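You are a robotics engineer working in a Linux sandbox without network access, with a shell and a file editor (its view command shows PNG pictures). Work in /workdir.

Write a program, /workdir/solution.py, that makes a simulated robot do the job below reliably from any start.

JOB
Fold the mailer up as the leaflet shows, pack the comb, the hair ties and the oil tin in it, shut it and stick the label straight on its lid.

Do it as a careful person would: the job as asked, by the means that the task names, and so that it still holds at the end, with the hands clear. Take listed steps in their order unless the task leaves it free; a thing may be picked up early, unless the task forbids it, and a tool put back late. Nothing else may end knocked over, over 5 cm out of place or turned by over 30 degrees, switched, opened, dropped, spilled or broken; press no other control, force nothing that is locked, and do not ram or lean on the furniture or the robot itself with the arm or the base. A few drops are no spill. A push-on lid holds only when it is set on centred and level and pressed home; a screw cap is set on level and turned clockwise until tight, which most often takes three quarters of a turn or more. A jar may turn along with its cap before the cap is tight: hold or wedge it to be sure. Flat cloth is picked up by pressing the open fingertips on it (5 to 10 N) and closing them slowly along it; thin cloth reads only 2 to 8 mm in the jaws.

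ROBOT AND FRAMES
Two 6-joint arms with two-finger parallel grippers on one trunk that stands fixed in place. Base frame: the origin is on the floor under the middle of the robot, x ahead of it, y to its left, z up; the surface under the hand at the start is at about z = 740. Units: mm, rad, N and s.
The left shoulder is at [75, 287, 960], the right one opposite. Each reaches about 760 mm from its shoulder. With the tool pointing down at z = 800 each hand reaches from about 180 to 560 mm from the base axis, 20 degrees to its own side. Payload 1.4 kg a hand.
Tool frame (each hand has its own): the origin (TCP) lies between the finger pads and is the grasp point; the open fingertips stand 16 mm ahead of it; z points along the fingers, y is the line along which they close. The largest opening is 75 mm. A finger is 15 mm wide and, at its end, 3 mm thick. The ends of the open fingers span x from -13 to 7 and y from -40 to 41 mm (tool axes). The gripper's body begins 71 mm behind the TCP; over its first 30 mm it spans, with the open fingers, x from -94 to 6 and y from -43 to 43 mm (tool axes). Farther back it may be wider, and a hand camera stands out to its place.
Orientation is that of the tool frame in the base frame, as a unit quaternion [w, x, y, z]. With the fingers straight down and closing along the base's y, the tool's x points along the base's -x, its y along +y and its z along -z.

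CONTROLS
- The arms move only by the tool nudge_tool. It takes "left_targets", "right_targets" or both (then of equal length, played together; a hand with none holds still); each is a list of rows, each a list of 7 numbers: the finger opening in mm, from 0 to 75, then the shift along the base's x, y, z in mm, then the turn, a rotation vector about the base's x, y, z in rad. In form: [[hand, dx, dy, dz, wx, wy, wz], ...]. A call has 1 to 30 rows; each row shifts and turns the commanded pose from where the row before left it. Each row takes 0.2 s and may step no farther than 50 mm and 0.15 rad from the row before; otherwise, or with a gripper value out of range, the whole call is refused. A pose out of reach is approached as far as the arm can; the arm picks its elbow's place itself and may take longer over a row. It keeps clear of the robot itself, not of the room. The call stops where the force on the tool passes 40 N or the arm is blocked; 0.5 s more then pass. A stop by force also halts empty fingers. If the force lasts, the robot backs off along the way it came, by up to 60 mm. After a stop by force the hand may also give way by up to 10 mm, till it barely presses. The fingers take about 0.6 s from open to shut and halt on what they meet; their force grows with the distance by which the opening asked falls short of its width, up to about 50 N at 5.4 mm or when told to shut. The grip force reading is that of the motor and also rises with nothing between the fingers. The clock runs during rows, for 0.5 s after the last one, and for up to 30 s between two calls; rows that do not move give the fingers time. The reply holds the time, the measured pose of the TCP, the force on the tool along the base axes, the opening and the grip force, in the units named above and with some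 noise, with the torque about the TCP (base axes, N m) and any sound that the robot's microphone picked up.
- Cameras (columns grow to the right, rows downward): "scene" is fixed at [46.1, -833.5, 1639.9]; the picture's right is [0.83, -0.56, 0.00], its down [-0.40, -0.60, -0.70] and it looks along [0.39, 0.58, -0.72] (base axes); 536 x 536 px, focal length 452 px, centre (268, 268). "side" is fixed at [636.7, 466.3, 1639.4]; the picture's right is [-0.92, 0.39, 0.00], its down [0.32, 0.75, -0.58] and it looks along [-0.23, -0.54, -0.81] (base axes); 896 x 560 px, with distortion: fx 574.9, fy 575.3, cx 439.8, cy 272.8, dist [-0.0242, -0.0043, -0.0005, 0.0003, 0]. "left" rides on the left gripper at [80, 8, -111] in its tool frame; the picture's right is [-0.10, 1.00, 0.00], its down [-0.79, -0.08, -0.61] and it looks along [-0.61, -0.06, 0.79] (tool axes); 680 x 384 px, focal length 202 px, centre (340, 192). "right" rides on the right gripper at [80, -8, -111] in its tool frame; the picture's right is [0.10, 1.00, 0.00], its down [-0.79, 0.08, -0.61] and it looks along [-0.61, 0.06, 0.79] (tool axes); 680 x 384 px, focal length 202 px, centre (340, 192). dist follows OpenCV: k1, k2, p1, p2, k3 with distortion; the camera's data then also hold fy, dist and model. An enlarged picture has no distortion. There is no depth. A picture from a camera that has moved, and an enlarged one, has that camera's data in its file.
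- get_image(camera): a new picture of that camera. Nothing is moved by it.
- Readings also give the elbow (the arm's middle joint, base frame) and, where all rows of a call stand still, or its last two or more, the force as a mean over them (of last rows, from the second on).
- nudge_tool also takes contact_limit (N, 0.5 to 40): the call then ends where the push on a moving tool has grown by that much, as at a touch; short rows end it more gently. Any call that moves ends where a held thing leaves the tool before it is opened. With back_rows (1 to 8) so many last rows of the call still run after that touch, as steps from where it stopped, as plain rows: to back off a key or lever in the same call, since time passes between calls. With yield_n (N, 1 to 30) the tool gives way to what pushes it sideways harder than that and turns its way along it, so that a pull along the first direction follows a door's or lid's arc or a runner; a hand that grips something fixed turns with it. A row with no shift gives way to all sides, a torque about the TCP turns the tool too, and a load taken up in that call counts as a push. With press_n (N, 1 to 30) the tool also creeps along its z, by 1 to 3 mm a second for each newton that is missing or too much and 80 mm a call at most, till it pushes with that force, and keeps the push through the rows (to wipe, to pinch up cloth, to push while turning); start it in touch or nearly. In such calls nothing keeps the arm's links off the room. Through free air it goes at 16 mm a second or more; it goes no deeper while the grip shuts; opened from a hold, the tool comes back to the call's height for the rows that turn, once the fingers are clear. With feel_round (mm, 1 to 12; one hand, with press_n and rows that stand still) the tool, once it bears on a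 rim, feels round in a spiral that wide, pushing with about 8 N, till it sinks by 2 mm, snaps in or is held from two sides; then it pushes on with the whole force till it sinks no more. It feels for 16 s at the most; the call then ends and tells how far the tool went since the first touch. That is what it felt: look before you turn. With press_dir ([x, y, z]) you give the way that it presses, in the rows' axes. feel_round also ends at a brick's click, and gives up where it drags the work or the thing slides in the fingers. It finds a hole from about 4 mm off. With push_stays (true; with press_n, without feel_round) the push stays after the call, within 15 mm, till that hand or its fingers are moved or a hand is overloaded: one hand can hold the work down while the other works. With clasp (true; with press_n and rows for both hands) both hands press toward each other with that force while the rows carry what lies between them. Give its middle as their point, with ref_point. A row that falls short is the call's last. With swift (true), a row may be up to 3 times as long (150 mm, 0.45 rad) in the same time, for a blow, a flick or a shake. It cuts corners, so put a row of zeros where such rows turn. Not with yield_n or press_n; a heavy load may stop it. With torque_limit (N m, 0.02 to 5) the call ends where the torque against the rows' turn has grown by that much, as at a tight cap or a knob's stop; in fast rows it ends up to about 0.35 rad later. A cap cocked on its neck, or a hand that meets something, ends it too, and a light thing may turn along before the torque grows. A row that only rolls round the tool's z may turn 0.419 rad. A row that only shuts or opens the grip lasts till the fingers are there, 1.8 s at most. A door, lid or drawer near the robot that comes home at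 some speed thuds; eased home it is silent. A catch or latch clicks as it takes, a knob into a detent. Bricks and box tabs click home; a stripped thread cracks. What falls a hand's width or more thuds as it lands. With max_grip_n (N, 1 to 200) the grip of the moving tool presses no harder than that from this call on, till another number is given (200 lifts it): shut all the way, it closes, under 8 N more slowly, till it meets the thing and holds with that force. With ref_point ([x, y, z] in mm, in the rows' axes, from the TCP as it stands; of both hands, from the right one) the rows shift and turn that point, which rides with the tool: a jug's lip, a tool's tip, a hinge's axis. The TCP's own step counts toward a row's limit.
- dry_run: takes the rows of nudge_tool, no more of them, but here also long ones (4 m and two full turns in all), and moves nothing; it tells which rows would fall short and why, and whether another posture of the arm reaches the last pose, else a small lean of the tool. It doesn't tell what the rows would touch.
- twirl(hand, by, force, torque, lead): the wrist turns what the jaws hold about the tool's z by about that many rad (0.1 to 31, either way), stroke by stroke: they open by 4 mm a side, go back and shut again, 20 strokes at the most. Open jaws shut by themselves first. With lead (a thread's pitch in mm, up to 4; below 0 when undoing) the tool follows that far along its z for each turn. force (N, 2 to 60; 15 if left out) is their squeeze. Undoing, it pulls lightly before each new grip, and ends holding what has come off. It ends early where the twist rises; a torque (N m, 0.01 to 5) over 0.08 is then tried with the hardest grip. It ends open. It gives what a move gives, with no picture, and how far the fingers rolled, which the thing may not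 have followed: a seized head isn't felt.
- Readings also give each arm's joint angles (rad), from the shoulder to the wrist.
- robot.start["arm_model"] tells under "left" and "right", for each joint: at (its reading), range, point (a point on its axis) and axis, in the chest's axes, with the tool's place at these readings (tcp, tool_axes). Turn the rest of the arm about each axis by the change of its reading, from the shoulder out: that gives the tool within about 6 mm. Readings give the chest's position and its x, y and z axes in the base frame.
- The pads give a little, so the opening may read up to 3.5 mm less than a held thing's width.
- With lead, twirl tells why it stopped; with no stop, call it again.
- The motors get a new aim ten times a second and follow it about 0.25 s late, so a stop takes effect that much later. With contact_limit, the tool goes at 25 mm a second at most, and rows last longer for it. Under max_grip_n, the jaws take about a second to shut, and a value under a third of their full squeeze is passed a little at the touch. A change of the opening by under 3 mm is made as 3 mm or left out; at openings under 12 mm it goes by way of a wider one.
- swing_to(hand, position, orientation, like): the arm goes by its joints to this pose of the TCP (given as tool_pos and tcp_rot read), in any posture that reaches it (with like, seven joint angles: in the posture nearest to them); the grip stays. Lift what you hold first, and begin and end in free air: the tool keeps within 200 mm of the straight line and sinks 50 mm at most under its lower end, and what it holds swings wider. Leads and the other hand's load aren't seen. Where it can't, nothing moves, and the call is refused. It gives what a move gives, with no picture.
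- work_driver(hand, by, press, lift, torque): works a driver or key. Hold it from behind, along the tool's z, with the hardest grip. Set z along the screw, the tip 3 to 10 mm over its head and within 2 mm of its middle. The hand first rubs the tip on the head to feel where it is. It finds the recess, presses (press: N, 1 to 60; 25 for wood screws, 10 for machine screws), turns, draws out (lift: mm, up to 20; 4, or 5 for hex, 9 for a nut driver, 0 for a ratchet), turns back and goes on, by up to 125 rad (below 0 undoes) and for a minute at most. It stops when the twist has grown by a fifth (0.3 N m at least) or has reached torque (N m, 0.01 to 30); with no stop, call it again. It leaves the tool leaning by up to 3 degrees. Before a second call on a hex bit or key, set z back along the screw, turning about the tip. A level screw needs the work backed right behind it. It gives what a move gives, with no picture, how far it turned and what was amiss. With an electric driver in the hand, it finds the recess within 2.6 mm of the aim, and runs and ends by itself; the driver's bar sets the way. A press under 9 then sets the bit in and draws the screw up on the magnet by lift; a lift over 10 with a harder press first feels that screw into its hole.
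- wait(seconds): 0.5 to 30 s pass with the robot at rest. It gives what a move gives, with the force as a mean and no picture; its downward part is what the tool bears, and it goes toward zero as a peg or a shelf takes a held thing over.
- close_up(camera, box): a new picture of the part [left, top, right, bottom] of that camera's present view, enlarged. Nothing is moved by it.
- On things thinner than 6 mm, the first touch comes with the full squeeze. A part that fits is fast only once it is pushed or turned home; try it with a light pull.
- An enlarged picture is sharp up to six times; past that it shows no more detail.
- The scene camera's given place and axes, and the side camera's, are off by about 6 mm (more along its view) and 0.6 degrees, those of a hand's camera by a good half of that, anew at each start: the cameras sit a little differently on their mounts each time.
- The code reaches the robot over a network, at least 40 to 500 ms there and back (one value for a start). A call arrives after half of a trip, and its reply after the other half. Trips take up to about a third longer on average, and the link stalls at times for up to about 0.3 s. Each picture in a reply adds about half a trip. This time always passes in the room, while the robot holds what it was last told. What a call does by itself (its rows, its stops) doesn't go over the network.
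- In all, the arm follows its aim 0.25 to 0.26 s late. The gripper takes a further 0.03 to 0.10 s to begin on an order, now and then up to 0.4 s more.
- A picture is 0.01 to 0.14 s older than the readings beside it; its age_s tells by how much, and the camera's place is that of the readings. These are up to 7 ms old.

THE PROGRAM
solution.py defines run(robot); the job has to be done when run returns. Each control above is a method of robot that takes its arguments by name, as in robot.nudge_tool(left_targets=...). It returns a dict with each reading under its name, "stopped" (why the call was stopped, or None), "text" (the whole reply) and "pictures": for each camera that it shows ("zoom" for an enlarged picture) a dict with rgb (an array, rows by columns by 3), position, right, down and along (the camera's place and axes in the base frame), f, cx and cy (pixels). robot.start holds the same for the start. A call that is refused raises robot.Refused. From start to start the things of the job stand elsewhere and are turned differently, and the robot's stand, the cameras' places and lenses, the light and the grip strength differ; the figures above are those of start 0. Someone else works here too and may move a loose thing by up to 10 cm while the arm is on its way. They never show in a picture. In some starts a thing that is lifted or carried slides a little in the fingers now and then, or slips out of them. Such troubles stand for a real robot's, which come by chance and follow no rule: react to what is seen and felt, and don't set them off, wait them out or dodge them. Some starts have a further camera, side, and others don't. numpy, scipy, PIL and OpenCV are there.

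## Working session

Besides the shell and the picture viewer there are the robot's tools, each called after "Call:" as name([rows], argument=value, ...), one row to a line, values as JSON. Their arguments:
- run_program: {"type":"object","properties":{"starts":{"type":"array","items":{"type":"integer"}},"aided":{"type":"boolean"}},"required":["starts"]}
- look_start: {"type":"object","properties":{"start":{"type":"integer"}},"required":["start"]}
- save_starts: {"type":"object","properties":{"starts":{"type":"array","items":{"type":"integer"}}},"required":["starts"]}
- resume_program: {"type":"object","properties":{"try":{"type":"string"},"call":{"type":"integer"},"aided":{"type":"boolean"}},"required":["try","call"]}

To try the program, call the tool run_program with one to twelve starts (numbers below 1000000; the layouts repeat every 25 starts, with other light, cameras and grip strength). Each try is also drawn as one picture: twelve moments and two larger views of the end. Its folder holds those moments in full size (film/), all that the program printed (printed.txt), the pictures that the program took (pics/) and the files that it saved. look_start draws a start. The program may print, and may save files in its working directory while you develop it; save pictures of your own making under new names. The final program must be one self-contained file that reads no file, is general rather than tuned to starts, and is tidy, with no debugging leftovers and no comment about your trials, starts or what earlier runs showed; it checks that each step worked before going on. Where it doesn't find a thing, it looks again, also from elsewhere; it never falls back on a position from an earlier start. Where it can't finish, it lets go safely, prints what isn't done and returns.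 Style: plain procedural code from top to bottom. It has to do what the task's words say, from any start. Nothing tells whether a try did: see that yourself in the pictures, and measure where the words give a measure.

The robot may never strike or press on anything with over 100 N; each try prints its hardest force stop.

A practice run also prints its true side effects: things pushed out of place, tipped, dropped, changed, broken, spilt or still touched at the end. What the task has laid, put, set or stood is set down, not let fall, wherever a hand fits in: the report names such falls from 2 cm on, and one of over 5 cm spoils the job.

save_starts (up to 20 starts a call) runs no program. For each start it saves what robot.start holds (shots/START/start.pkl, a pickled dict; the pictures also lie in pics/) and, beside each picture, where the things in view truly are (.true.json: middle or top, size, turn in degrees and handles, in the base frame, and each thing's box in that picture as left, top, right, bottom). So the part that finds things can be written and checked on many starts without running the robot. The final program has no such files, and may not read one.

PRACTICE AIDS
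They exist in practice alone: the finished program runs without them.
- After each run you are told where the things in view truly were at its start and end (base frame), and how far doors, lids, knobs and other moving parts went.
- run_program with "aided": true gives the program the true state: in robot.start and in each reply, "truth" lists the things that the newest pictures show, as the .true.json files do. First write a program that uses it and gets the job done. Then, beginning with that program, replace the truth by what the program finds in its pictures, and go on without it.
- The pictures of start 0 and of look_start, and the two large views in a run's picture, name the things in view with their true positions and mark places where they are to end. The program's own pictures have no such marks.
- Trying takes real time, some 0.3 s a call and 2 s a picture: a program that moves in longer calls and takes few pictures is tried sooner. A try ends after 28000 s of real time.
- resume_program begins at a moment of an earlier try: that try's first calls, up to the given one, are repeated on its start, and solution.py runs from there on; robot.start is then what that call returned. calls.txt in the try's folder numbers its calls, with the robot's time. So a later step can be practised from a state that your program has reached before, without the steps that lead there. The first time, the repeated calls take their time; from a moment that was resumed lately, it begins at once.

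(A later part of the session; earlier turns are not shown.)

```bash
cd /workdir && cat dev/j2.py
```

```text
CREASE=0.021
def against(B,name,bends,p,angle,z,x,rest=0):
    """The waypoint that holds a panel at this angle against its crease, with the fingertips on its outer face at p."""
    _,at,out,outline=PANELS[name]; F=panel_frame(name,{**bends,name:angle}); length=np.ptp(outline@A(out[1],-out[0]))
    force=CREASE*length*np.clip(angle-rest,0,0.4*angle+8.4)/((A(p)-at)@out)
    return hand(B,pt(F,(*p,-2.5)),z,x,push=F[:3,2]*force)
def along(plan,angle):
    """A plan's other columns, at this value of its first."""
    plan=A(plan); return [np.interp(angle,plan[:,0],column) for column in plan.T[1:]]
def anchor(h,p,z,x,w,force):
    """Pins the blank to the table with one hand."""
    swing(**{h:hand(S['B'],(*p,83),z,x,w)}); g=hand(look(),(*p,3),z,x,w)
    move(15,0,**{h:shifted(g,(0,0,7))}); move(3,1,**{h:[g,dict(g,push=A(0,0,-force))]}); rep('anchor',h)
def lever_front(x,dip):
    """One finger bears on the base, the other bites the front wall's edge in its notch, and the hand rolls about the first."""
    h='left'
    def at(roll,w,push=24): return hand(S['B'],(x,min(-48,w-117.5),3),lean(-90,roll),toward(180),w,(0,1,0),(0,0,-push))
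    swing(2,left=shifted(at(dip,75),(0,0,60))); look(); g=at(dip,75,0)
    move(12,2,left=[shifted(g,(0,0,40)),shifted(g,(0,0,9))]); trim(h); move(3,0,left=[g,at(dip,75)])
    for steps in ((72,69,66),(63,),(60,)):
        move(3,2,left=[at(dip,w) for w in steps]); rp('closed',h)
        if S['r']['left_finger_force']>8: break
    move(2,1,left=at(dip+4,steps[-1])); rp('lifted',h); w=max(grip(h,44,13,2)-3,54); rp('grip',h)
    move(3,1,left=[dict(at(roll,w,push),w=44) for roll,w,push in ((14,w,25),(28,55,22),(42,54,18))]); rp('rolled',h); hold(7)
    grip(h,62,200,0); move(8,0,left=[way(mix(aim(h),g['G'],0.15,g['pivot']),62,pivot=g['pivot']),shifted(g,(0,0,70),w=75)])
def push_front(rest):
    """Gets a fingertip under the lifted front wall and pushes it upright."""
    anchor('left',(50,40),lean(-50,30),toward(180),0,18); B=look(); low=np.clip(48*np.sin(np.radians(rest))-2,8,20); edge=-59-65*np.cos(np.radians(rest))
    def free(y,z,x=78): return hand(B,(x,y,z),lean(85,30),toward(-5))
    def push(a,rest=rest): return against(B,'front',{},(78,-116),a,lean(85,30+a/9),toward(-5),rest)
    swing(right=free(edge-13,70)); move(10,1,right=[free(edge-13,low),free(edge+1,low)]); rep('under','right')
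    move(6,1,right=[push(a) for a in np.linspace(rest+6,102,8)]); rep('pushed','right'); hold(4)
    move(10,0,right=[push(a,60) for a in (80,60,45)]+[free(-125,35),free(-125,100,85)]); lift_off('left'); withdraw('right')
def overbend_front(rest,top):
    """Pinches the front wall and bends it well over, so that it springs back upright."""
    h='left'; B1,B2=bench(h,340,70,-42,(25,-59)),bench(h,365,50,-55,(25,-59)); rest+=4
    def pinch(B,a,w=0,r=40,down=0): return dict(hand(B@panel_frame('front',{'front':a}),(25,-59-r,1.5),(0,1,0),(-1,0,0),w),push=A(0,0,-down))
    swing(2,left=pinch(S['B'],rest,50,105)); B=look(); move(10,2,left=[pinch(B,rest,50,90),pinch(B,rest,50)]); rep('round',h)
    if grip(h,0,200,3)>1.2:
        move(8,1,left=[pinch(between(B,B1,1.6*t),a,down=max(0,a-90)/12) for t in np.linspace(.2,1,5) for a in [rest+t*(135-rest)]]); rep('135',h)
        move(5,2,left=pinch(B1,top,down=9)); rep('top',h); hold(8); rep('held',h); say('hand angle',np.degrees(np.arccos((B1[:3,:3].T@here(h)[:3,2])[1])))
        move(8,2,left=[pinch(B1,135,down=3),pinch(B1,115,down=1),pinch(B1,92),pinch(B2,90)]); S['B']=B=B2; rest=90
        S['bends'].update({('front ear',s):-14 for s in (1,-1)})
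    grip(h,40,200,1); move(15,0,left=pinch(B,rest,40,110)); rep('off',h)
def raise_front():
    """Stands the front wall up."""
    angle,top=S['bends'].get('front',0),152
    for attempt in range(22):
        if angle<14:
            slide(bench('left',375,50,-50,(0,-95))); withdraw('right'); lever_front((0,0,0,-2,2)[attempt%5],(-4,-4,-5,-3)[attempt%4])
            angle=bend('front',18,10,'right')
        elif angle<42: push_front(angle); angle=bend('front',48,14,'right')
        elif angle<85 and top<158: overbend_front(angle,top); angle=bend('front',80,12,'right'); top+=3*(angle>75)
        else: break
    insist(angle>82,'the front wall will not stand')
def on_wall(F,w=0,down=0,up=0):
    """The grip on the front wall, near the end that is away from the work."""
    return shifted(hand(F@T(None,(0,-59,0))@T(Rx(2)),(-58,0,42),lean(0,22),toward(180),w),(0,0,up),push=A(0,0,-down))
def take_wall(h):
    """Takes hold of the mailer by its front wall."""
    for _ in range(4):
        swing(2,**{h:on_wall(mirror(S['B'],-SIDE[h]),44,up=60)}); F=mirror(look(),-SIDE[h])
        move(12,2,**{h:[on_wall(F,44,up=45),on_wall(F,44)]})
        if 1.2<grip(h,0,200,2)<6: rep('wall',h); return
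        leave_wall(h); look(free=(h,),reach=15)
    raise RuntimeError('the front wall cannot be gripped')
def leave_wall(h):
    move(8,0,**{h:way(aim(h))}); grip(h,36,200,1); move(15,0,**{h:way(aim(h)@T(None,(0,0,-50)))})
def drag(h,B1,down=0):
    """Draws the mailer by its front wall to a place, and holds it down there."""
    B=S['B']; move(12,3,**{h:[on_wall(mirror(between(B,B1,t),-SIDE[h]),up=5) for t in (0,0.25,0.5,0.75,1)]}); S['B']=B1
    move(4,2,**{h:[on_wall(mirror(B1,-SIDE[h]),down=force) for force in (0,down)]})
    rep('dragged',h)
def bring(h,B1,down=0):
    """Takes the front wall in this hand and draws the mailer to a place."""
    withdraw(OTHER[h]); take_wall(h); drag(h,B1,down)
def tipped(F,angle,edge): return F@T(None,(-edge,0,0))@T(Ry(-angle))@T(None,(edge,0,0))
BACK_AT=354,55,-52,(-58,21),(170,0)
def pull_back(rest):
    """Tips the blank so that the lid's left wing comes off the table, and pulls the back wall up by that wing."""
    h='left'; bring('right',bench('left',*BACK_AT)); F=mirror(look(free=('left',)),-1); U=tipped(F,8,150); held=mirror(bench('left',*BACK_AT),-1)
    def pinch(wall,wing,twist,w=0,out=0): return hand(F@panel_frame(('wing',1),{'back':wall,('wing',1):wing}),(120+out,193,1.5),Rz(twist)@A(-1,0,0),Rz(twist)@A(0,-1,0),w)
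    def pull(wall,wing,twist,rest=0):
        g=pinch(wall,wing,twist); M=F@panel_frame('back',{'back':wall})
        return dict(g,push=M[:3,2]*np.clip((wall-rest)*0.06,0,2.6),pivot=pt(np.linalg.inv(g['G'])@M,(120,124,1.5)))
    move(8,1,right=on_wall(tipped(held,8,150))); rep('tipped','right')
    g=hand(U@panel_frame('back',{'back':rest}),(122,193,4),lean(180,73),toward(-90),40); away=F[:3,0]
    swing(left=shifted(g,away*50+(0,0,60))); move(12,2,left=[shifted(g,away*45+(0,0,8)),g]); rep('round',h)
    if not 1.2<grip(h,0,15,3)<6:
        grip(h,40,200,1); move(12,1,left=shifted(g,away*55+(0,0,10))); move(8,1,right=on_wall(held)); return leave_wall('right')
    move(8,1,right=on_wall(held),left=pinch(max(8,rest),22,0)); rep('down',h); leave_wall('right')
    S['bends'].update({'back':max(8,rest),('wing',-1):22}); anchor('right',(-58,21),lean(144,35),toward(-11),0,18); F=mirror(look(),-1)
    move(8,1,left=[pull(*k) for k in ((30,16,0),(45,10,7),(60,5,15),(75,0,22),(92,-2,28)) if k[0]>rest]); hold(6); rep('raised',h)
    move(8,1,left=[pull(70,2,20,50),pull(50,6,10,50)]); grip(h,30,200,1); move(10,1,left=pinch(50,6,10,30,60)); rep('let go',h)
    lift_off('right',by=90); S['bends']['wing',-1]=9
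BEHIND=((45,-47,66,.45),(60,-48,64,.3),(75,-50,60,.1),(90,-50,55,0),(110,-45,45,0),(130,-45,35,0),(150,-45,25,0))
def overbend_back(sink):
    """Pins the blank, gets a fingertip behind the back wall and presses that well over, until the tip has sunk so far."""
    h='left'; far=math.dist(pt(S['B'],(199,-8,0))[:2],ARM['right']['pt'][0,:2])
    anchor('right',(199,-8),lean(90,np.clip((far-475)/2,0,20)),toward(-90),58,25); B=look()
    def free(p,az,tilt,dip=0): return hand(B,p,lean(az,tilt),toward(az-90)-(0,0,dip))
    def push(a,rest=44,down=0):
        az,tilt,dip=along(BEHIND,a); g=against(B,'back',{},(np.interp(a,(48,62),(-50,20)),116),a,lean(az,tilt),toward(az-90)-(0,0,dip),rest)
        return dict(g,push=g['push']-A(0,0,down+np.interp(a,(60,90,120),(0,1.2,0))))
    swing(left=free((-190,150,60),-10,65))
    move(10,1,left=[free((-170,140,24),-10,62),free((-120,130,24),-28,63,.25),free((-80,116,28),-40,65,.45),free((-50,104,32),-47,66,.45)]); rep('under',h)
    move(6,2,left=[push(a) for a in (49,55,62)]); rep('slid',h)
    move(6,1,left=[push(a,down=max(0,a-110)/12) for a in (*range(70,140,10),139)]); rep('pushed',h)
    if math.dist(pt(here(h),TIP),pt(aim(h),TIP))<22:
        move(6,2,left=push(143,down=12)); rep('press',h); level=pt(here(h),TIP)[2]
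        for down in np.arange(14,22,0.7):
            move(6,2,left=push(143,down=down))
            if level-pt(here(h),TIP)[2]>sink: break
        rep('press %d'%down,h); move(6,1,left=push(148,down=5)); hold(12); rep('held',h)
        S['bends'].update({('back ear',s):-12 for s in (1,-1)})
    move(10,1,left=[push(a,88) for a in (135,120,100,85,70)]); move(15,0,left=free((-150,140,60),-25,60)); rise(120,30,h); lift_off('right'); rep('done',h)
def raise_back():
    """Stands the back wall up, with the lid on it."""
    angle,sink=S['bends'].get('back',0),5.3
    for _ in range(6):
        if angle<35: pull_back(angle); angle=bend('back',35,15,'right')
        elif angle<80:
            if offset(S['B'],bench('left',*BACK_AT))[0]>25: bring('right',bench('left',*BACK_AT)); leave_wall('right')
            overbend_back(sink); angle=bend('back',78,14,'right'); sink+=angle>70
        else: break
    insist(angle>76,'the back wall will not stand'); look({(end+' ear',s):(-10,6) for end in ('front','back') for s in (1,-1)})
EARS={('back','right'):((358,150,-105),42,22,((-22,192,64,-60),(5,192,64,-63),(25,190,63,-70),(45,187,62,-70),(65,180,62,-60),(85,170,62,-45),(105,160,56,-30),(125,150,50,-30),(145,140,50,-42))),
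      ('back','left'):((375,-70,-75),42,22,((-22,190,62,-48),(5,190,62,-48),(25,182,57,-48),(45,172,52,-46),(65,162,50,-45),(85,160,50,-32),(105,160,50,-30),(125,150,50,-30),(145,150,55,-30)))}
FRONT_EAR=40,34,((-30,160,40,-15),(10,162,42,-13),(45,170,45,-7),(80,180,45,0),(115,185,45,4),(150,190,42,7))
ROLL_AT={'right':(378,130,-90),'left':(385,-65,-88)}
EARS.update({('front',h):(ROLL_AT[h],*FRONT_EAR) for h in HANDS})
def slant(az,tilt,roll):
    """Pointing direction and camera side: at no roll the camera hangs under the hand."""
    z=lean(az,tilt); return z,rot(z*np.radians(roll))@lean(az,tilt-90)
def sweep_ear(h,end,top):
    """Pushes an ear round with a fingertip, well past square, while the other hand holds the mailer."""
    _,r,u,plan=EARS[end,h]; F=mirror(S['B'],SIDE[h]); back=end=='back'; walls={'front':88,'back':np.clip(S['bends']['back'],82,88)}
    def tip(a,rest=0,out=0,up=0):
        g=against(F,(end+' ear',1),walls,(95+r+out,(59+u)*(1 if back else -1)),a,*slant(*along(plan,a)),rest)
        return shifted(g,(0,0,up*back),push=g['push'])
    first=min(plan[0][0],S['bends'][end+' ear',SIDE[h]]-12)
    swing(**{h:tip(first-6,out=28)}); move(12,1,**{h:tip(first)}); rep('at',h)
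    move(7,1,**{h:[tip(a,up=np.interp(a,(-10,40,90,130),(0,6,4,-3))) for a in np.linspace(10,top,12)]}); hold(7); rep('held',h)
    move(7,1,**{h:[tip(a,88,up=up) for a,up in ((130,-8),(110,-13),(92,-13))]})
    move(10,0,**{h:[tip(72,88,up=-8),shifted(tip(72,88),F[:3,0]*25+(0,0,10))]}); rep('off',h)
def fold_ears(h):
    """Folds in the two ears on this hand's side; the other hand is left holding the front wall."""
    withdraw(h); take_wall(OTHER[h])
    for end in ('back','front'):
        name=end+' ear',SIDE[h]; drag(OTHER[h],bench(h,*EARS[end,h][0]),14); look(free=(h,))
        for top in (142,147,152):
            if S['bends'][name]>76: break
            sweep_ear(h,end,top); S['bends'][name]=88; withdraw(h); bend(name,87,42)
        insist(S['bends'][name]>70,f'the {h} {end} ear will not stay in'); S['bends'][name]=88
def clear_wing(h):
    """Pushes a wing that leans forward back in line with the lid."""
    F=mirror(S['B'],SIDE[h])
    def tip(y,x=135): return hand(F,(x,y,138),lean(125,55),toward(-60))
    swing(**{h:tip(20,150)}); move(8,2,**{h:[tip(45),tip(76)]}); hold(5); move(8,1,**{h:[tip(45),tip(30,160)]}); S['bends']['wing',SIDE[h]]=0
CURL=((8,8,50,12),(20,25,50,12),(35,45,42,12),(50,60,25,25),(65,70,5,60),(78,85,0,75),(86,105,0,75),(88,122,0,66))
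def side_bends(s,outer,top,inner): return {('outer',s):outer,('top',s):top,('inner',s):inner}
def curl_side(h):
    """Tips the mailer, gets a finger under the side's far end and rolls it up and over the ears."""
    o=OTHER[h]; F=mirror(S['B'],SIDE[h]); R=Rx(27); held=mirror(bench(h,*ROLL_AT[h]),SIDE[h])
    def finger(outer,over,tilt,w):
        M=panel_frame(('inner',1),side_bends(1,outer,over/2,over/2))
        return hand(F,pt(M,(218,-26,-2)),R@lean(180,tilt),R@toward(-90),w,(-1,0,1),M[:3,2]*min(2.5,over/50))
    for tilt in (10,13,15,15):
        g=finger(*CURL[0]); swing(**{h:shifted(g,F[:3,0]*40+(0,0,45))}); move(8,1,**{o:on_wall(tipped(held,tilt,100))}); rep('tipped',o)
        move(12,2,**{h:[shifted(g,F[:3,0]*30),g]}); rep('under',h)
        move(8,1,**{o:on_wall(held,down=12)}); rep('down',h); F=mirror(look({n:(a,5) for n,a in side_bends(SIDE[h],8,3,3).items()}),SIDE[h])
        under=S['bends']['outer',SIDE[h]]>6
        if under: break
        move(10,1,**{h:shifted(g,F[:3,0]*45+(0,0,5))}); drag(o,bench(h,*ROLL_AT[h]),12); F=mirror(look(),SIDE[h])
    insist(under,f'no finger gets under the {h} side')
    move(6,1,**{h:[finger(*k) for k in CURL[1:]]}); rep('curled',h); S['bends'].update(side_bends(SIDE[h],88,65,65))
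def curl_again(h):
    """Rolls a side that has sprung open back over the ears: the outer finger raises it, then the inner one comes down on it."""
    F=mirror(S['B'],SIDE[h]); first=S['bends']['outer',SIDE[h]]-8
    def finger(outer,tilt,w,out=0):
        M=panel_frame(('outer',1),{('outer',1):outer})
        return hand(F,pt(M,(152,-20,-2-out)),Rx(24)@lean(180,tilt),Rx(24)@toward(-90),w,(1,0,0),M[:3,2]*1.5*(out==0))
    swing(**{h:shifted(finger(first,40,75,8),(0,0,50))}); move(8,1,**{h:finger(first,40,75,8)}); rp('at',h)
    move(5,1,**{h:[finger(*k) for k in ((first+8,40,75),(72,36,75),(88,32,70),(89,15,58),(89,0,48))]}); rp('again',h)
    S['bends'].update(side_bends(SIDE[h],88,65,65))
def right_wall(h):
    """Pinches the folded back ear and draws the back wall upright by it."""
    F=mirror(S['B'],SIDE[h]); sag=np.clip(S['bends']['back'],74,86)
    def pinch(wall,w,up=0,down=0):
        R=Rx(wall-54); p=pt(panel_frame(('back ear',1),{'back':wall,('back ear',1):90}),(135,91,1.5))
        return hand(F,p+R@A(0,0,up),R@lean(0,0),R@toward(-90),w,push=(0,0,-down))
    swing(**{h:pinch(sag,40,60)}); move(8,2,**{h:pinch(sag,40)}); rp('round',h)
    if 1.2<grip(h,0,200,2)<6: rp('got',h); move(4,2,**{h:[pinch(90,0),pinch(92,0,down=4)]}); rp('righted',h); hold(3); move(4,1,**{h:pinch(90,0)})
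    grip(h,30,200,1); rp('open',h); move(10,0,**{h:pinch(90,30,60)}); rp('off',h)
def lock_side(h):
    """Shuts the hand on the rolled side while it slides down it, which takes the tabs to their slots, and draws them in."""
    F=mirror(look(),SIDE[h]); home=S['clicks']+2
    def astride(w,z,down=0,out=0): return hand(F,(100+out,-20,z),Rx(24)@lean(0,0),Rx(24)@toward(-90),w,(1,0,0),(0,0,-down))
    move(5,1,**{h:astride(45,48)}); rp('a',h)
    move(3,2,**{h:[astride(34,38,3),astride(29,18,3)]}); rp('b',h)
    move(2,3,**{h:[astride(24,13,4),astride(15,11,4),dict(astride(10,11,4),w=0)]}); rp('squeezed',h)
    move(4,2,**{h:[astride(11,14),astride(11,38)]}); rp('up',h); move(3,3,**{h:dict(astride(10,38),w=7.7)})
    for z,down in ((32,8),(28,14),(24,18),(20,20)):
        if S['clicks']>=home or pt(here(h),TIP)[2]<TABLE+12: break
        move(2,1,**{h:dict(astride(10,z,down),w=7.7)})
    rp('slid %d'%down,h); move(3,1,**{h:way(here(h),7.7)})
    move(6,2,**{h:[astride(24,24,out=7),astride(70,30,out=40)]}); rise(65,15,h); rp('risen',h)
def press_side(h,y):
    """Presses on the side's top until its tabs click home."""
    F=mirror(S['B'],SIDE[h])
    def top(z,force=0): return hand(F,(91,y,z),Rx(18)@lean(180,35),toward(-70),push=(0,0,-force))
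    move(15,0,**{h:top(95)}); move(8,2,**{h:top(76)}); move(3,2,**{h:[top(70,1),top(68,17)]}); rep('pressed',h); hold(2)
    move(8,1,**{h:[top(70),top(110)]})
def roll_side(h):
    """Rolls one side over its ears and locks it, while the other hand holds the front wall."""
    s=SIDE[h]; home=S['clicks']+2; sprung={('outer',s):(70,16),('top',s):(55,16),('inner',s):(75,14)}
    if S['bends']['back']<87: right_wall(h); bend('back',85,4)
    if S['bends'].get(('wing',s),0)>3: clear_wing(h); look()
    for attempt in range(3):
        if attempt: look(sprung)
        if S['bends']['outer',s]>25: curl_again(h)
        else: curl_side(h)
        lock_side(h)
        if S['clicks']>=home: S['bends'].update(side_bends(s,90,90,90)); look()
        else: look(sprung)
        for y in (-20,5,-28) if S['bends']['outer',s]>80 else ():
            press_side(h,y)
            if S['clicks']>=home: break
        if S['clicks']>=home: break
    insist(S['clicks']>=home,f'the {h} side does not lock'); S['bends'].update({'back':90,**side_bends(s,90,90,90)})
    leave_wall(OTHER[h]); withdraw(h); insist(bend(('outer',s),85,12,h)>82,f'the {h} side does not stay locked')
    S['fast'].update({(name,s):90 for name in ('front ear','back ear','outer','top','inner')})
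    if len(S['fast'])>5: S['fast'].update(front=90,back=90)
def fold_side(h):
    """Makes the side that is next to this hand."""
    fold_ears(h); roll_side(h)
```

```bash
cd /workdir && cat dev/see.py dev/goods.py dev/box.py
```

```text
def camera_pose(name):
    """Where a camera is now, as far as is known."""
    return here(name)@mount(name) if name in HANDS else S['fixes'].get(name,np.eye(4))@S['lenses'][name]['C']
def snap(name,points=None,margin=0):
    """One camera's picture, sorted by hue: a close-up of these points, or its whole view. None if they are out of view."""
    view=dict(S['lenses'][name],C=camera_pose(name)); box=[0,0,*view['size']]
    if points is not None:
        uv,depth=project(view,(np.reshape(points,(-1,1,3))+np.vstack([np.eye(3),-np.eye(3)])*margin).reshape(-1,3))
        uv=np.clip(uv[depth>10],0,view['size'])
        if not len(uv) or np.ptp(uv,axis=0).min()<24: return None
        box=[*uv.min(0),*uv.max(0)]
    reply=S['robot'].close_up(camera=name,box=[int(v) for v in box]); p=reply['pictures']['zoom']; note(reply,name)
    if name in HANDS: q=seen_q(name,p); C,slack=true_fk(name,q)@mount(name),(15,4)
    else: q=None; C,slack=S['fixes'].get(name,np.eye(4))@cam_T(p),(6,.6)
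    return dict(develop(p,C,S['slack'].get(name,slack),arm_balls()),name=name,q=q)
def snaps(points=None,margin=0,names=None):
    return [shot for shot in (snap(name,points,margin) for name in names or S['lenses']) if shot]
def corners(B,bends):
    """The corners of all panels."""
    return np.vstack([pt(M,np.c_[p[3],0*p[3][:,0]]) for M,p in zip(panel_frames(B,bends),PANELS.values())])
def in_sight(name,frames):
    """How many of the mailer's edge points the arms leave in a camera's view."""
    view=dict(S['lenses'][name],C=camera_pose(name)); uv=contour(view,frames)[2].astype(int)
    return (covered(view,arm_balls())[uv[:,1],uv[:,0]]==0).sum()
def peer(h,point,turn):
    """Takes a free hand to where its camera looks at a point, so many degrees round from its own side."""
    back=heading(ARM[h]['pt'][0]-point)+turn
    for height in (170,220,270):
        g=way(T(tool((0,0,-1),toward(back)),point+toward(back)*(0.7*height)+(0,0,height)))
        if reachable(h,g) and room(h,solve(h,g['G'])[0][None],ARM[h]['w'])[0]>25: return swing(3,**{h:g})
def look(expected={},free=(),reach=8):
    """Finds the mailer's place and bends. Expected gives a guess and its spread for the panels that have just been bent.
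    Where the pictures leave doubt it looks more widely, and then from elsewhere with the free hands."""
    bends={**S['bends'],**S['fast'],**{n:guess for n,(guess,_) in expected.items()}}; spread={n:wide for n,(_,wide) in expected.items()}
    points=np.vstack([corners(S['B'],{**bends,**{n:bends[n]+k*spread[n] for n in spread}}) for k in (-2,0,2)]); best=None
    for h,turn in [(None,0)]+[(h,turn) for turn in (0,40,-40) for h in free]:
        if h: peer(h,pt(S['B'],(0,20,30)),turn)
        names=[name for name in S['lenses'] if in_sight(name,panel_frames(S['B'],bends))>10]
        for wide in (reach,55):
            fit=locate(snaps(points,20+2*wide,names),dict(B=S['B'],bends=bends,reach=wide),{**dict.fromkeys(S['fast'],0.2),**spread}); saw(fit,spread,wide)
            sound=fit['share']>0.5 and fit['count']>40 and fit['blur']<3
            if sound and fit['share']>0.6: break
        if sound: best=fit
        if sound and all(fit['doubt'][n]<4 for n in spread): break
    insist(best or not free and (fit['share']>0.35 or fit['count']<25),'the mailer is not to be seen as it should be')
    if best: S['B'],bends=best['B'],{n:angle*(abs(angle)>2) for n,angle in best['bends'].items()}
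    S['bends']=bends
    return S['B']
def bend(name,guess,spread,*free):
    """Looks how far a panel is bent."""
    look({name:(guess,spread)},free)
    return S['bends'][name]
def find(name,near=None,free=('left',)):
    """The frame of one of the goods or of the label. It looks where the thing was, then all round, then from elsewhere."""
    F=None
    for margin in (90,190) if near is not None else ():
        F=spot(snaps(pt(near,(0,0,SIZES[name][2])),margin),name,near)
        if F is not None: return found(name,F)
    spots=((520,-330),(480,-150),(650,0)) if name=='label' else ((380,280),(600,300),(600,60),(400,480))
    for x,y in ((0,0),*spots):
        for h in free if x else (): peer(h,A(x,y,TABLE),0)
        F=spot(snaps(A(x,y,TABLE),240) if x else snaps(),name)
        if F is not None: return found(name,F)
    raise RuntimeError(f'the {name} is not to be seen')
VIEWS=((0,0,0,380,60,900),(-45,0,0,350,-30,860),(-120,0,0,390,0,840),(-90,-40,0,400,160,840),(-60,-40,0,350,30,820),(0,-30,0,420,0,830),(0,0,-40,350,0,830),(50,0,0,330,130,860))
def find_blank():
    """Finds the flat blank roughly, with cameras that are not yet measured in."""
    for turn in (None,0,40):
        for h in HANDS if turn is not None else (): peer(h,A(400,0,TABLE),turn)
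        shots=snaps(); B=search_blank(shots); fits=[]
        for shot in shots:
            place=search_place([shot],B,{},45,8); fits.append(refine([shot],place,{},{},dict(B=place,bends={},reach=20),(9,5,3)))
        fits=[fit for fit in fits if fit['count']>60 and fit['share']>0.6]
        say('blank',B[:2,3],heading(B[:3,0]),[(f['shots'][0]['name'],int(f['count']),f['B'][:2,3].round().tolist()) for f in fits])
        if fits: return min(fits,key=lambda fit:fit['blur'])['B']
    raise RuntimeError('the blank is not to be seen')
def view_blank(h):
    """Shows the blank to one hand's camera from all sides."""
    s=-SIDE[h]; middle=pt(S['B'],(0,80,0)); shots=[snap(h)]
    shift=A(np.clip((middle[0]-420)*0.6,-30,50),np.clip(middle[1]*0.5,-50,50),0)
    for yaw,pitch,roll,x,y,z in VIEWS:
        g=way(T(Rz(yaw*s)@Ry(pitch)@Rx(roll*s)@DOWN,A(x,y*s,z)+shift))
        for up in (0,25,50):
            q,miss=solve(h,shifted(g,(0,0,up))['G'])
            if miss<3 and room(h,q[None],75)[0]>20: swing(4,**{h:shifted(g,(0,0,up))}); shots.append(snap(h)); break
    withdraw(h)
    return shots
def measure_in():
    """Learns from the flat blank how the arms and the cameras truly stand. Tells whether that has worked."""
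    fixed=snaps(corners(S['B'],{}),60,[name for name in S['lenses'] if name not in HANDS]); shots=view_blank('right')+view_blank('left')
    for _ in range(2):
        sights=[(shot,sight_blank(dict(shot,C=true_fk(shot['name'],shot['q'])@mount(shot['name'])),S['B'])) for shot in shots]
        views=[(shot['name'],shot['q'],*sight) for shot,sight in sights if sight]
        if min(sum(view[0]==h for view in views) for h in HANDS)<3: return False
        S['B']=calibrate(views,S['B'])
    S['slack'].update(left=(1.5,.35),right=(1.5,.35))
    for shot in fixed:
        sight=sight_blank(shot,S['B']); name=shot['name']
        if sight: S['fixes'][name]=sight[0]@np.linalg.inv(shot['C'])@S['fixes'].get(name,np.eye(4)); S['slack'][name]=(.4,.04)
    before=S['B']; tie_truth(len(views))
    return offset(before,look(free=HANDS))[0]<5
def near_edge(shots):
    """The frame of the table's near edge, with x pointing into the table: the plainest straight end of wood behind the blank."""
    turn,out,aside=np.meshgrid(np.arange(-60,61.),np.arange(30,400,4.),np.arange(-500,501,20.),indexing='ij')
    cos,sin=np.cos(np.radians(turn)),np.sin(np.radians(turn)); middle=S['B'][:3,3]; score=0
    points=middle+np.stack([-out*cos-aside*sin,aside*cos-out*sin,0*out],-1).reshape(-1,aside.shape[-1],3)
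    for shot in shots:
        uv=project(shot,points)[0]; images=shot['rgb'],shot['kind']<0,(shot['arms']==0)&(shot['kind']<=0)
        colour,wood,bare=(sample(image.astype('f4'),uv).reshape(*turn.shape,-1) for image in images)
        step=np.abs(np.log((colour[:,3:]+10)/(colour[:,:-3]+10))).max(-1,keepdims=True)
        score+=(np.clip(step-0.1,-0.05,0.15)*wood[:,:-3]*bare[:,3:]*bare[:,:-3]).sum((2,3))
    best=*np.unravel_index(score.argmax(),score.shape),0; say('EDGE',turn[best],middle-toward(turn[best])*(out[best]+6),float(score.max()))
    return T(Rz(turn[best]),middle-toward(turn[best])*(out[best]+6))
def find_feeder(near=None):
    """Finds the label, and marks the feeder and the leaflet behind it as places to keep away from."""
    L=S['label']=find('label',near,('right',)); square=T(S['edge'][:3,:3],L[:3,3])
    S['blocks']=[(L,(-62,-18,0),(62,104,78)),(L,(-30,-40,72),(30,0,78)),(square,(165,-600,0),(700,220,330))]
def survey():
    """Finds the blank, the label and the goods, and measures the robot in."""
    withdraw(*HANDS); S['B']=find_blank(); find_feeder(); withdraw(*HANDS)
    if not measure_in():
        S['slack'].clear(); S['B']=find_blank(); withdraw(*HANDS); insist(measure_in(),'the cameras do not agree')
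    withdraw(*HANDS); S['edge']=near_edge(snaps()); find_feeder(S['label']); withdraw('right')
    for name in GOODS: S['goods'][name]=find(name)
SIZES={'comb':(125,40,16),'hair ties':(75,48,16),'oil tin':(52,52,18),'label':(80,60,75)}
def colour_masks(shot,name):
    """The pixels that have this thing's colour, by looser and stricter measures."""
    red,green,blue=cv2.split(shot['rgb']); table=shot['kind']<0
    if name=='comb': return [(2*green-red-blue>level*(green+30))&(red>0.9*green) for level in (0.14,0.21,0.28)]
    if name=='hair ties': return [green-red>level*(green+30) for level in (0.08,0.2)]
    pale=(blue>0.62*red)&(green>0.89*red); dull=np.median(blue[table]) if table.any() else 80
    return [pale&(blue>min(level*dull,top)) for level,top in ((1.4,150),(1.8,185),(2.3,215),(2.9,240))]
def blobs(shot,name):
    """Patches of this thing's colour: how badly each fits its size, and its frame on the table."""
    length,breadth,height=SIZES[name]; boxy=name in ('comb','hair ties'); z=TABLE+(height/2 if boxy else height); found=[]
    outlines=[]
    for mask in colour_masks(shot,name):
        mask=cv2.morphologyEx(mask.astype('u1'),cv2.MORPH_CLOSE,disc(1))
        cv2.fillPoly(mask,cv2.findContours(mask,cv2.RETR_EXTERNAL,cv2.CHAIN_APPROX_SIMPLE)[0],1)
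        mask=cv2.morphologyEx(mask,cv2.MORPH_OPEN,disc(0 if boxy else 1+2.5*shot['f']/max(shot['C'][2,3]-z,100)))
        outlines+=cv2.findContours(mask,cv2.RETR_EXTERNAL,cv2.CHAIN_APPROX_NONE)[0]
    for outline in outlines:
        if len(outline)<25: continue
        uv=cv2.convexHull(outline)[:,0]+0.5; hull=on_level(shot,uv,z)[:,:2].astype('f4')
        (x,y),(a,b),yaw=cv2.minAreaRect(hull); F=station(x,y,yaw if a>b else yaw+90); eye=pt(np.linalg.inv(F),shot['C'][:3,3])
        if not (150<x<950 and abs(y)<750) or (uv<2).any() or (uv>shot['size']-2).any(): continue
        sides=np.abs(eye[:2])/eye[2]*height*boxy; area=(length*breadth+length*sides[1]+breadth*sides[0])*(np.pi/4 if name=='oil tin' else 1)
        misfit=abs(max(a,b)-length-sides[0])+abs(min(a,b)-breadth-sides[1])+25*abs(cv2.contourArea(hull)/area-1)
        found.append((misfit+0.7*np.linalg.norm(eye)/shot['f'],F))
    return found
def spot(shots,name,near=None):
    """The frame of one of the goods or of the label, or None. The label's y points into the feeder."""
    best=14,None
    for shot in shots:
        for misfit,F in blobs(shot,name):
            if name=='label':
                F=F@T(Rz(-90 if F[0,0]>0 else 90)); patches=[[(x,y*s,75) for x in (-20,0,20) for y in (55,70,85)] for s in (0.2,1)]
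                label,feeder=np.median(sample(shot['rgb'],project(shot,pt(F,patches))[0])[...,0],1); misfit+=99*(feeder>0.6*label)
            elif name=='oil tin':
                ring=pt(F,[toward(a)*45+(0,0,9) for a in range(0,360,20)]); misfit+=10*(sample(shot['kind'],project(shot,ring)[0][None])==0).mean()
            if misfit<best[0] and (near is None or offset(near,F)[0]<140): best=misfit,F
    S['misfit']=best[0] #dbg
    return best[1]
def quad(x0,x1,y0,y1): return A([(x0,y0),(x1,y0),(x1,y1),(x0,y1)])
def symmetric(half): return A(half+[(-x,y) for x,y in half[::-1]])
def net():
    """The blank's panels: the parent, a point on the crease, the way out from it, and the outline."""
    panels={'base':(None,(0,0),(1,0),quad(-98.3,98.3,-59,59)),
     'front':('base',(0,-59),(0,-1),symmetric([(95,-59),(95,-124),(11,-124),(7,-116.5),(2,-114)])),
     'back':('base',(0,59),(0,1),quad(-95,95,59,124)),
     'lid':('back',(0,124),(0,1),quad(-87.2,87.2,124,238.6)),
     'flap':('lid',(0,238.6),(0,1),symmetric([(83.2,238.6),(83.2,275),(81.5,284),(76,292),(63,297)]))}
    ear=A([(95,62),(146,62),(150.5,67),(150.5,106),(126.5,119.2),(95,122)])
    for s in (1,-1):
        panels['front ear',s]=('front',(95*s,0),(s,0),ear*(s,-1))
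        panels['back ear',s]=('back',(95*s,0),(s,0),ear*(s,1))
        panels['outer',s]=('base',(98.3*s,0),(s,0),quad(98.3*s,163.3*s,-60.5,60.5))
        panels['top',s]=(('outer',s),(163.3*s,0),(s,0),quad(163.3*s,170.2*s,-58,58))
        panels['inner',s]=(('top',s),(170.2*s,0),(s,0),A([(170.2,-56.7),(233.3,-53.6),(233.3,-42),(235.4,-41),(235.4,-21),(233.3,-20),(233.3,20),(235.4,21),(235.4,41),(233.3,42),(233.3,53.6),(170.2,56.7)])*(s,1))
        panels['wing',s]=('lid',(87.2*s,0),(s,0),A([(87.2,125.5),(105,130),(118.3,139.7),(133.2,157.6),(143.6,174),(144,212),(87.2,232)])*(s,1))
    return panels
PANELS=net()
NAMES=list(PANELS)
def fold(name,angle):
    """A panel's frame in its parent's, at this bend."""
    _,at,out,_=PANELS[name]; R=rot(A(out[1],-out[0],0)*np.radians(angle)); o=A(*at,1.5)
    return T(R,o-R@o)
def panel_frame(name,bends):
    parent=PANELS[name][0]
    return np.eye(4) if parent is None else panel_frame(parent,bends)@fold(name,bends.get(name,0))
def panel_frames(B,bends):
    frames={}
    for name,panel in PANELS.items(): frames[name]=frames[panel[0]]@fold(name,bends.get(name,0)) if panel[0] else B
    return A(list(frames.values()))
def hangs_on(name,other): return name is not None and (name==other or hangs_on(PANELS[name][0],other))
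def chart():
    """The panel's number at each half millimetre of the flat blank."""
    ids=np.full((1200,1200),-1,'i2')
    for k,(_,_,_,outline) in enumerate(PANELS.values()):
        cv2.fillPoly(ids,[np.round((outline+(300,200))*32).astype('i4')],k,shift=4)
    return ids
CHART=chart()
def panel_at(xy):
    i=np.clip((xy+(300,200))*2+0.5,0,1199).astype(int)
    return CHART[i[...,1],i[...,0]]
def rims():
    """Points along the panels' edges: place, outward direction, panel, and whether the edge is cut."""
    found=[]
    for k,(_,_,_,outline) in enumerate(PANELS.values()):
        for a,b in zip(outline,np.roll(outline,-1,0)):
            length=np.linalg.norm(b-a); n=A(b[1]-a[1],a[0]-b[0])/length
            if length<10: continue
            for p in np.linspace(a,b,2*int(length/5.5)+1)[1::2]:
                out=n if panel_at(p-n*1.5)==k else -n
                found.append((*p,*out,k,panel_at(p+out)<0))
    found=A(found)
    return found[:,:2],found[:,2:4],found[:,4].astype(int),found[:,5]>0
RIM,RIM_OUT,RIM_PANEL,RIM_CUT=rims()
```

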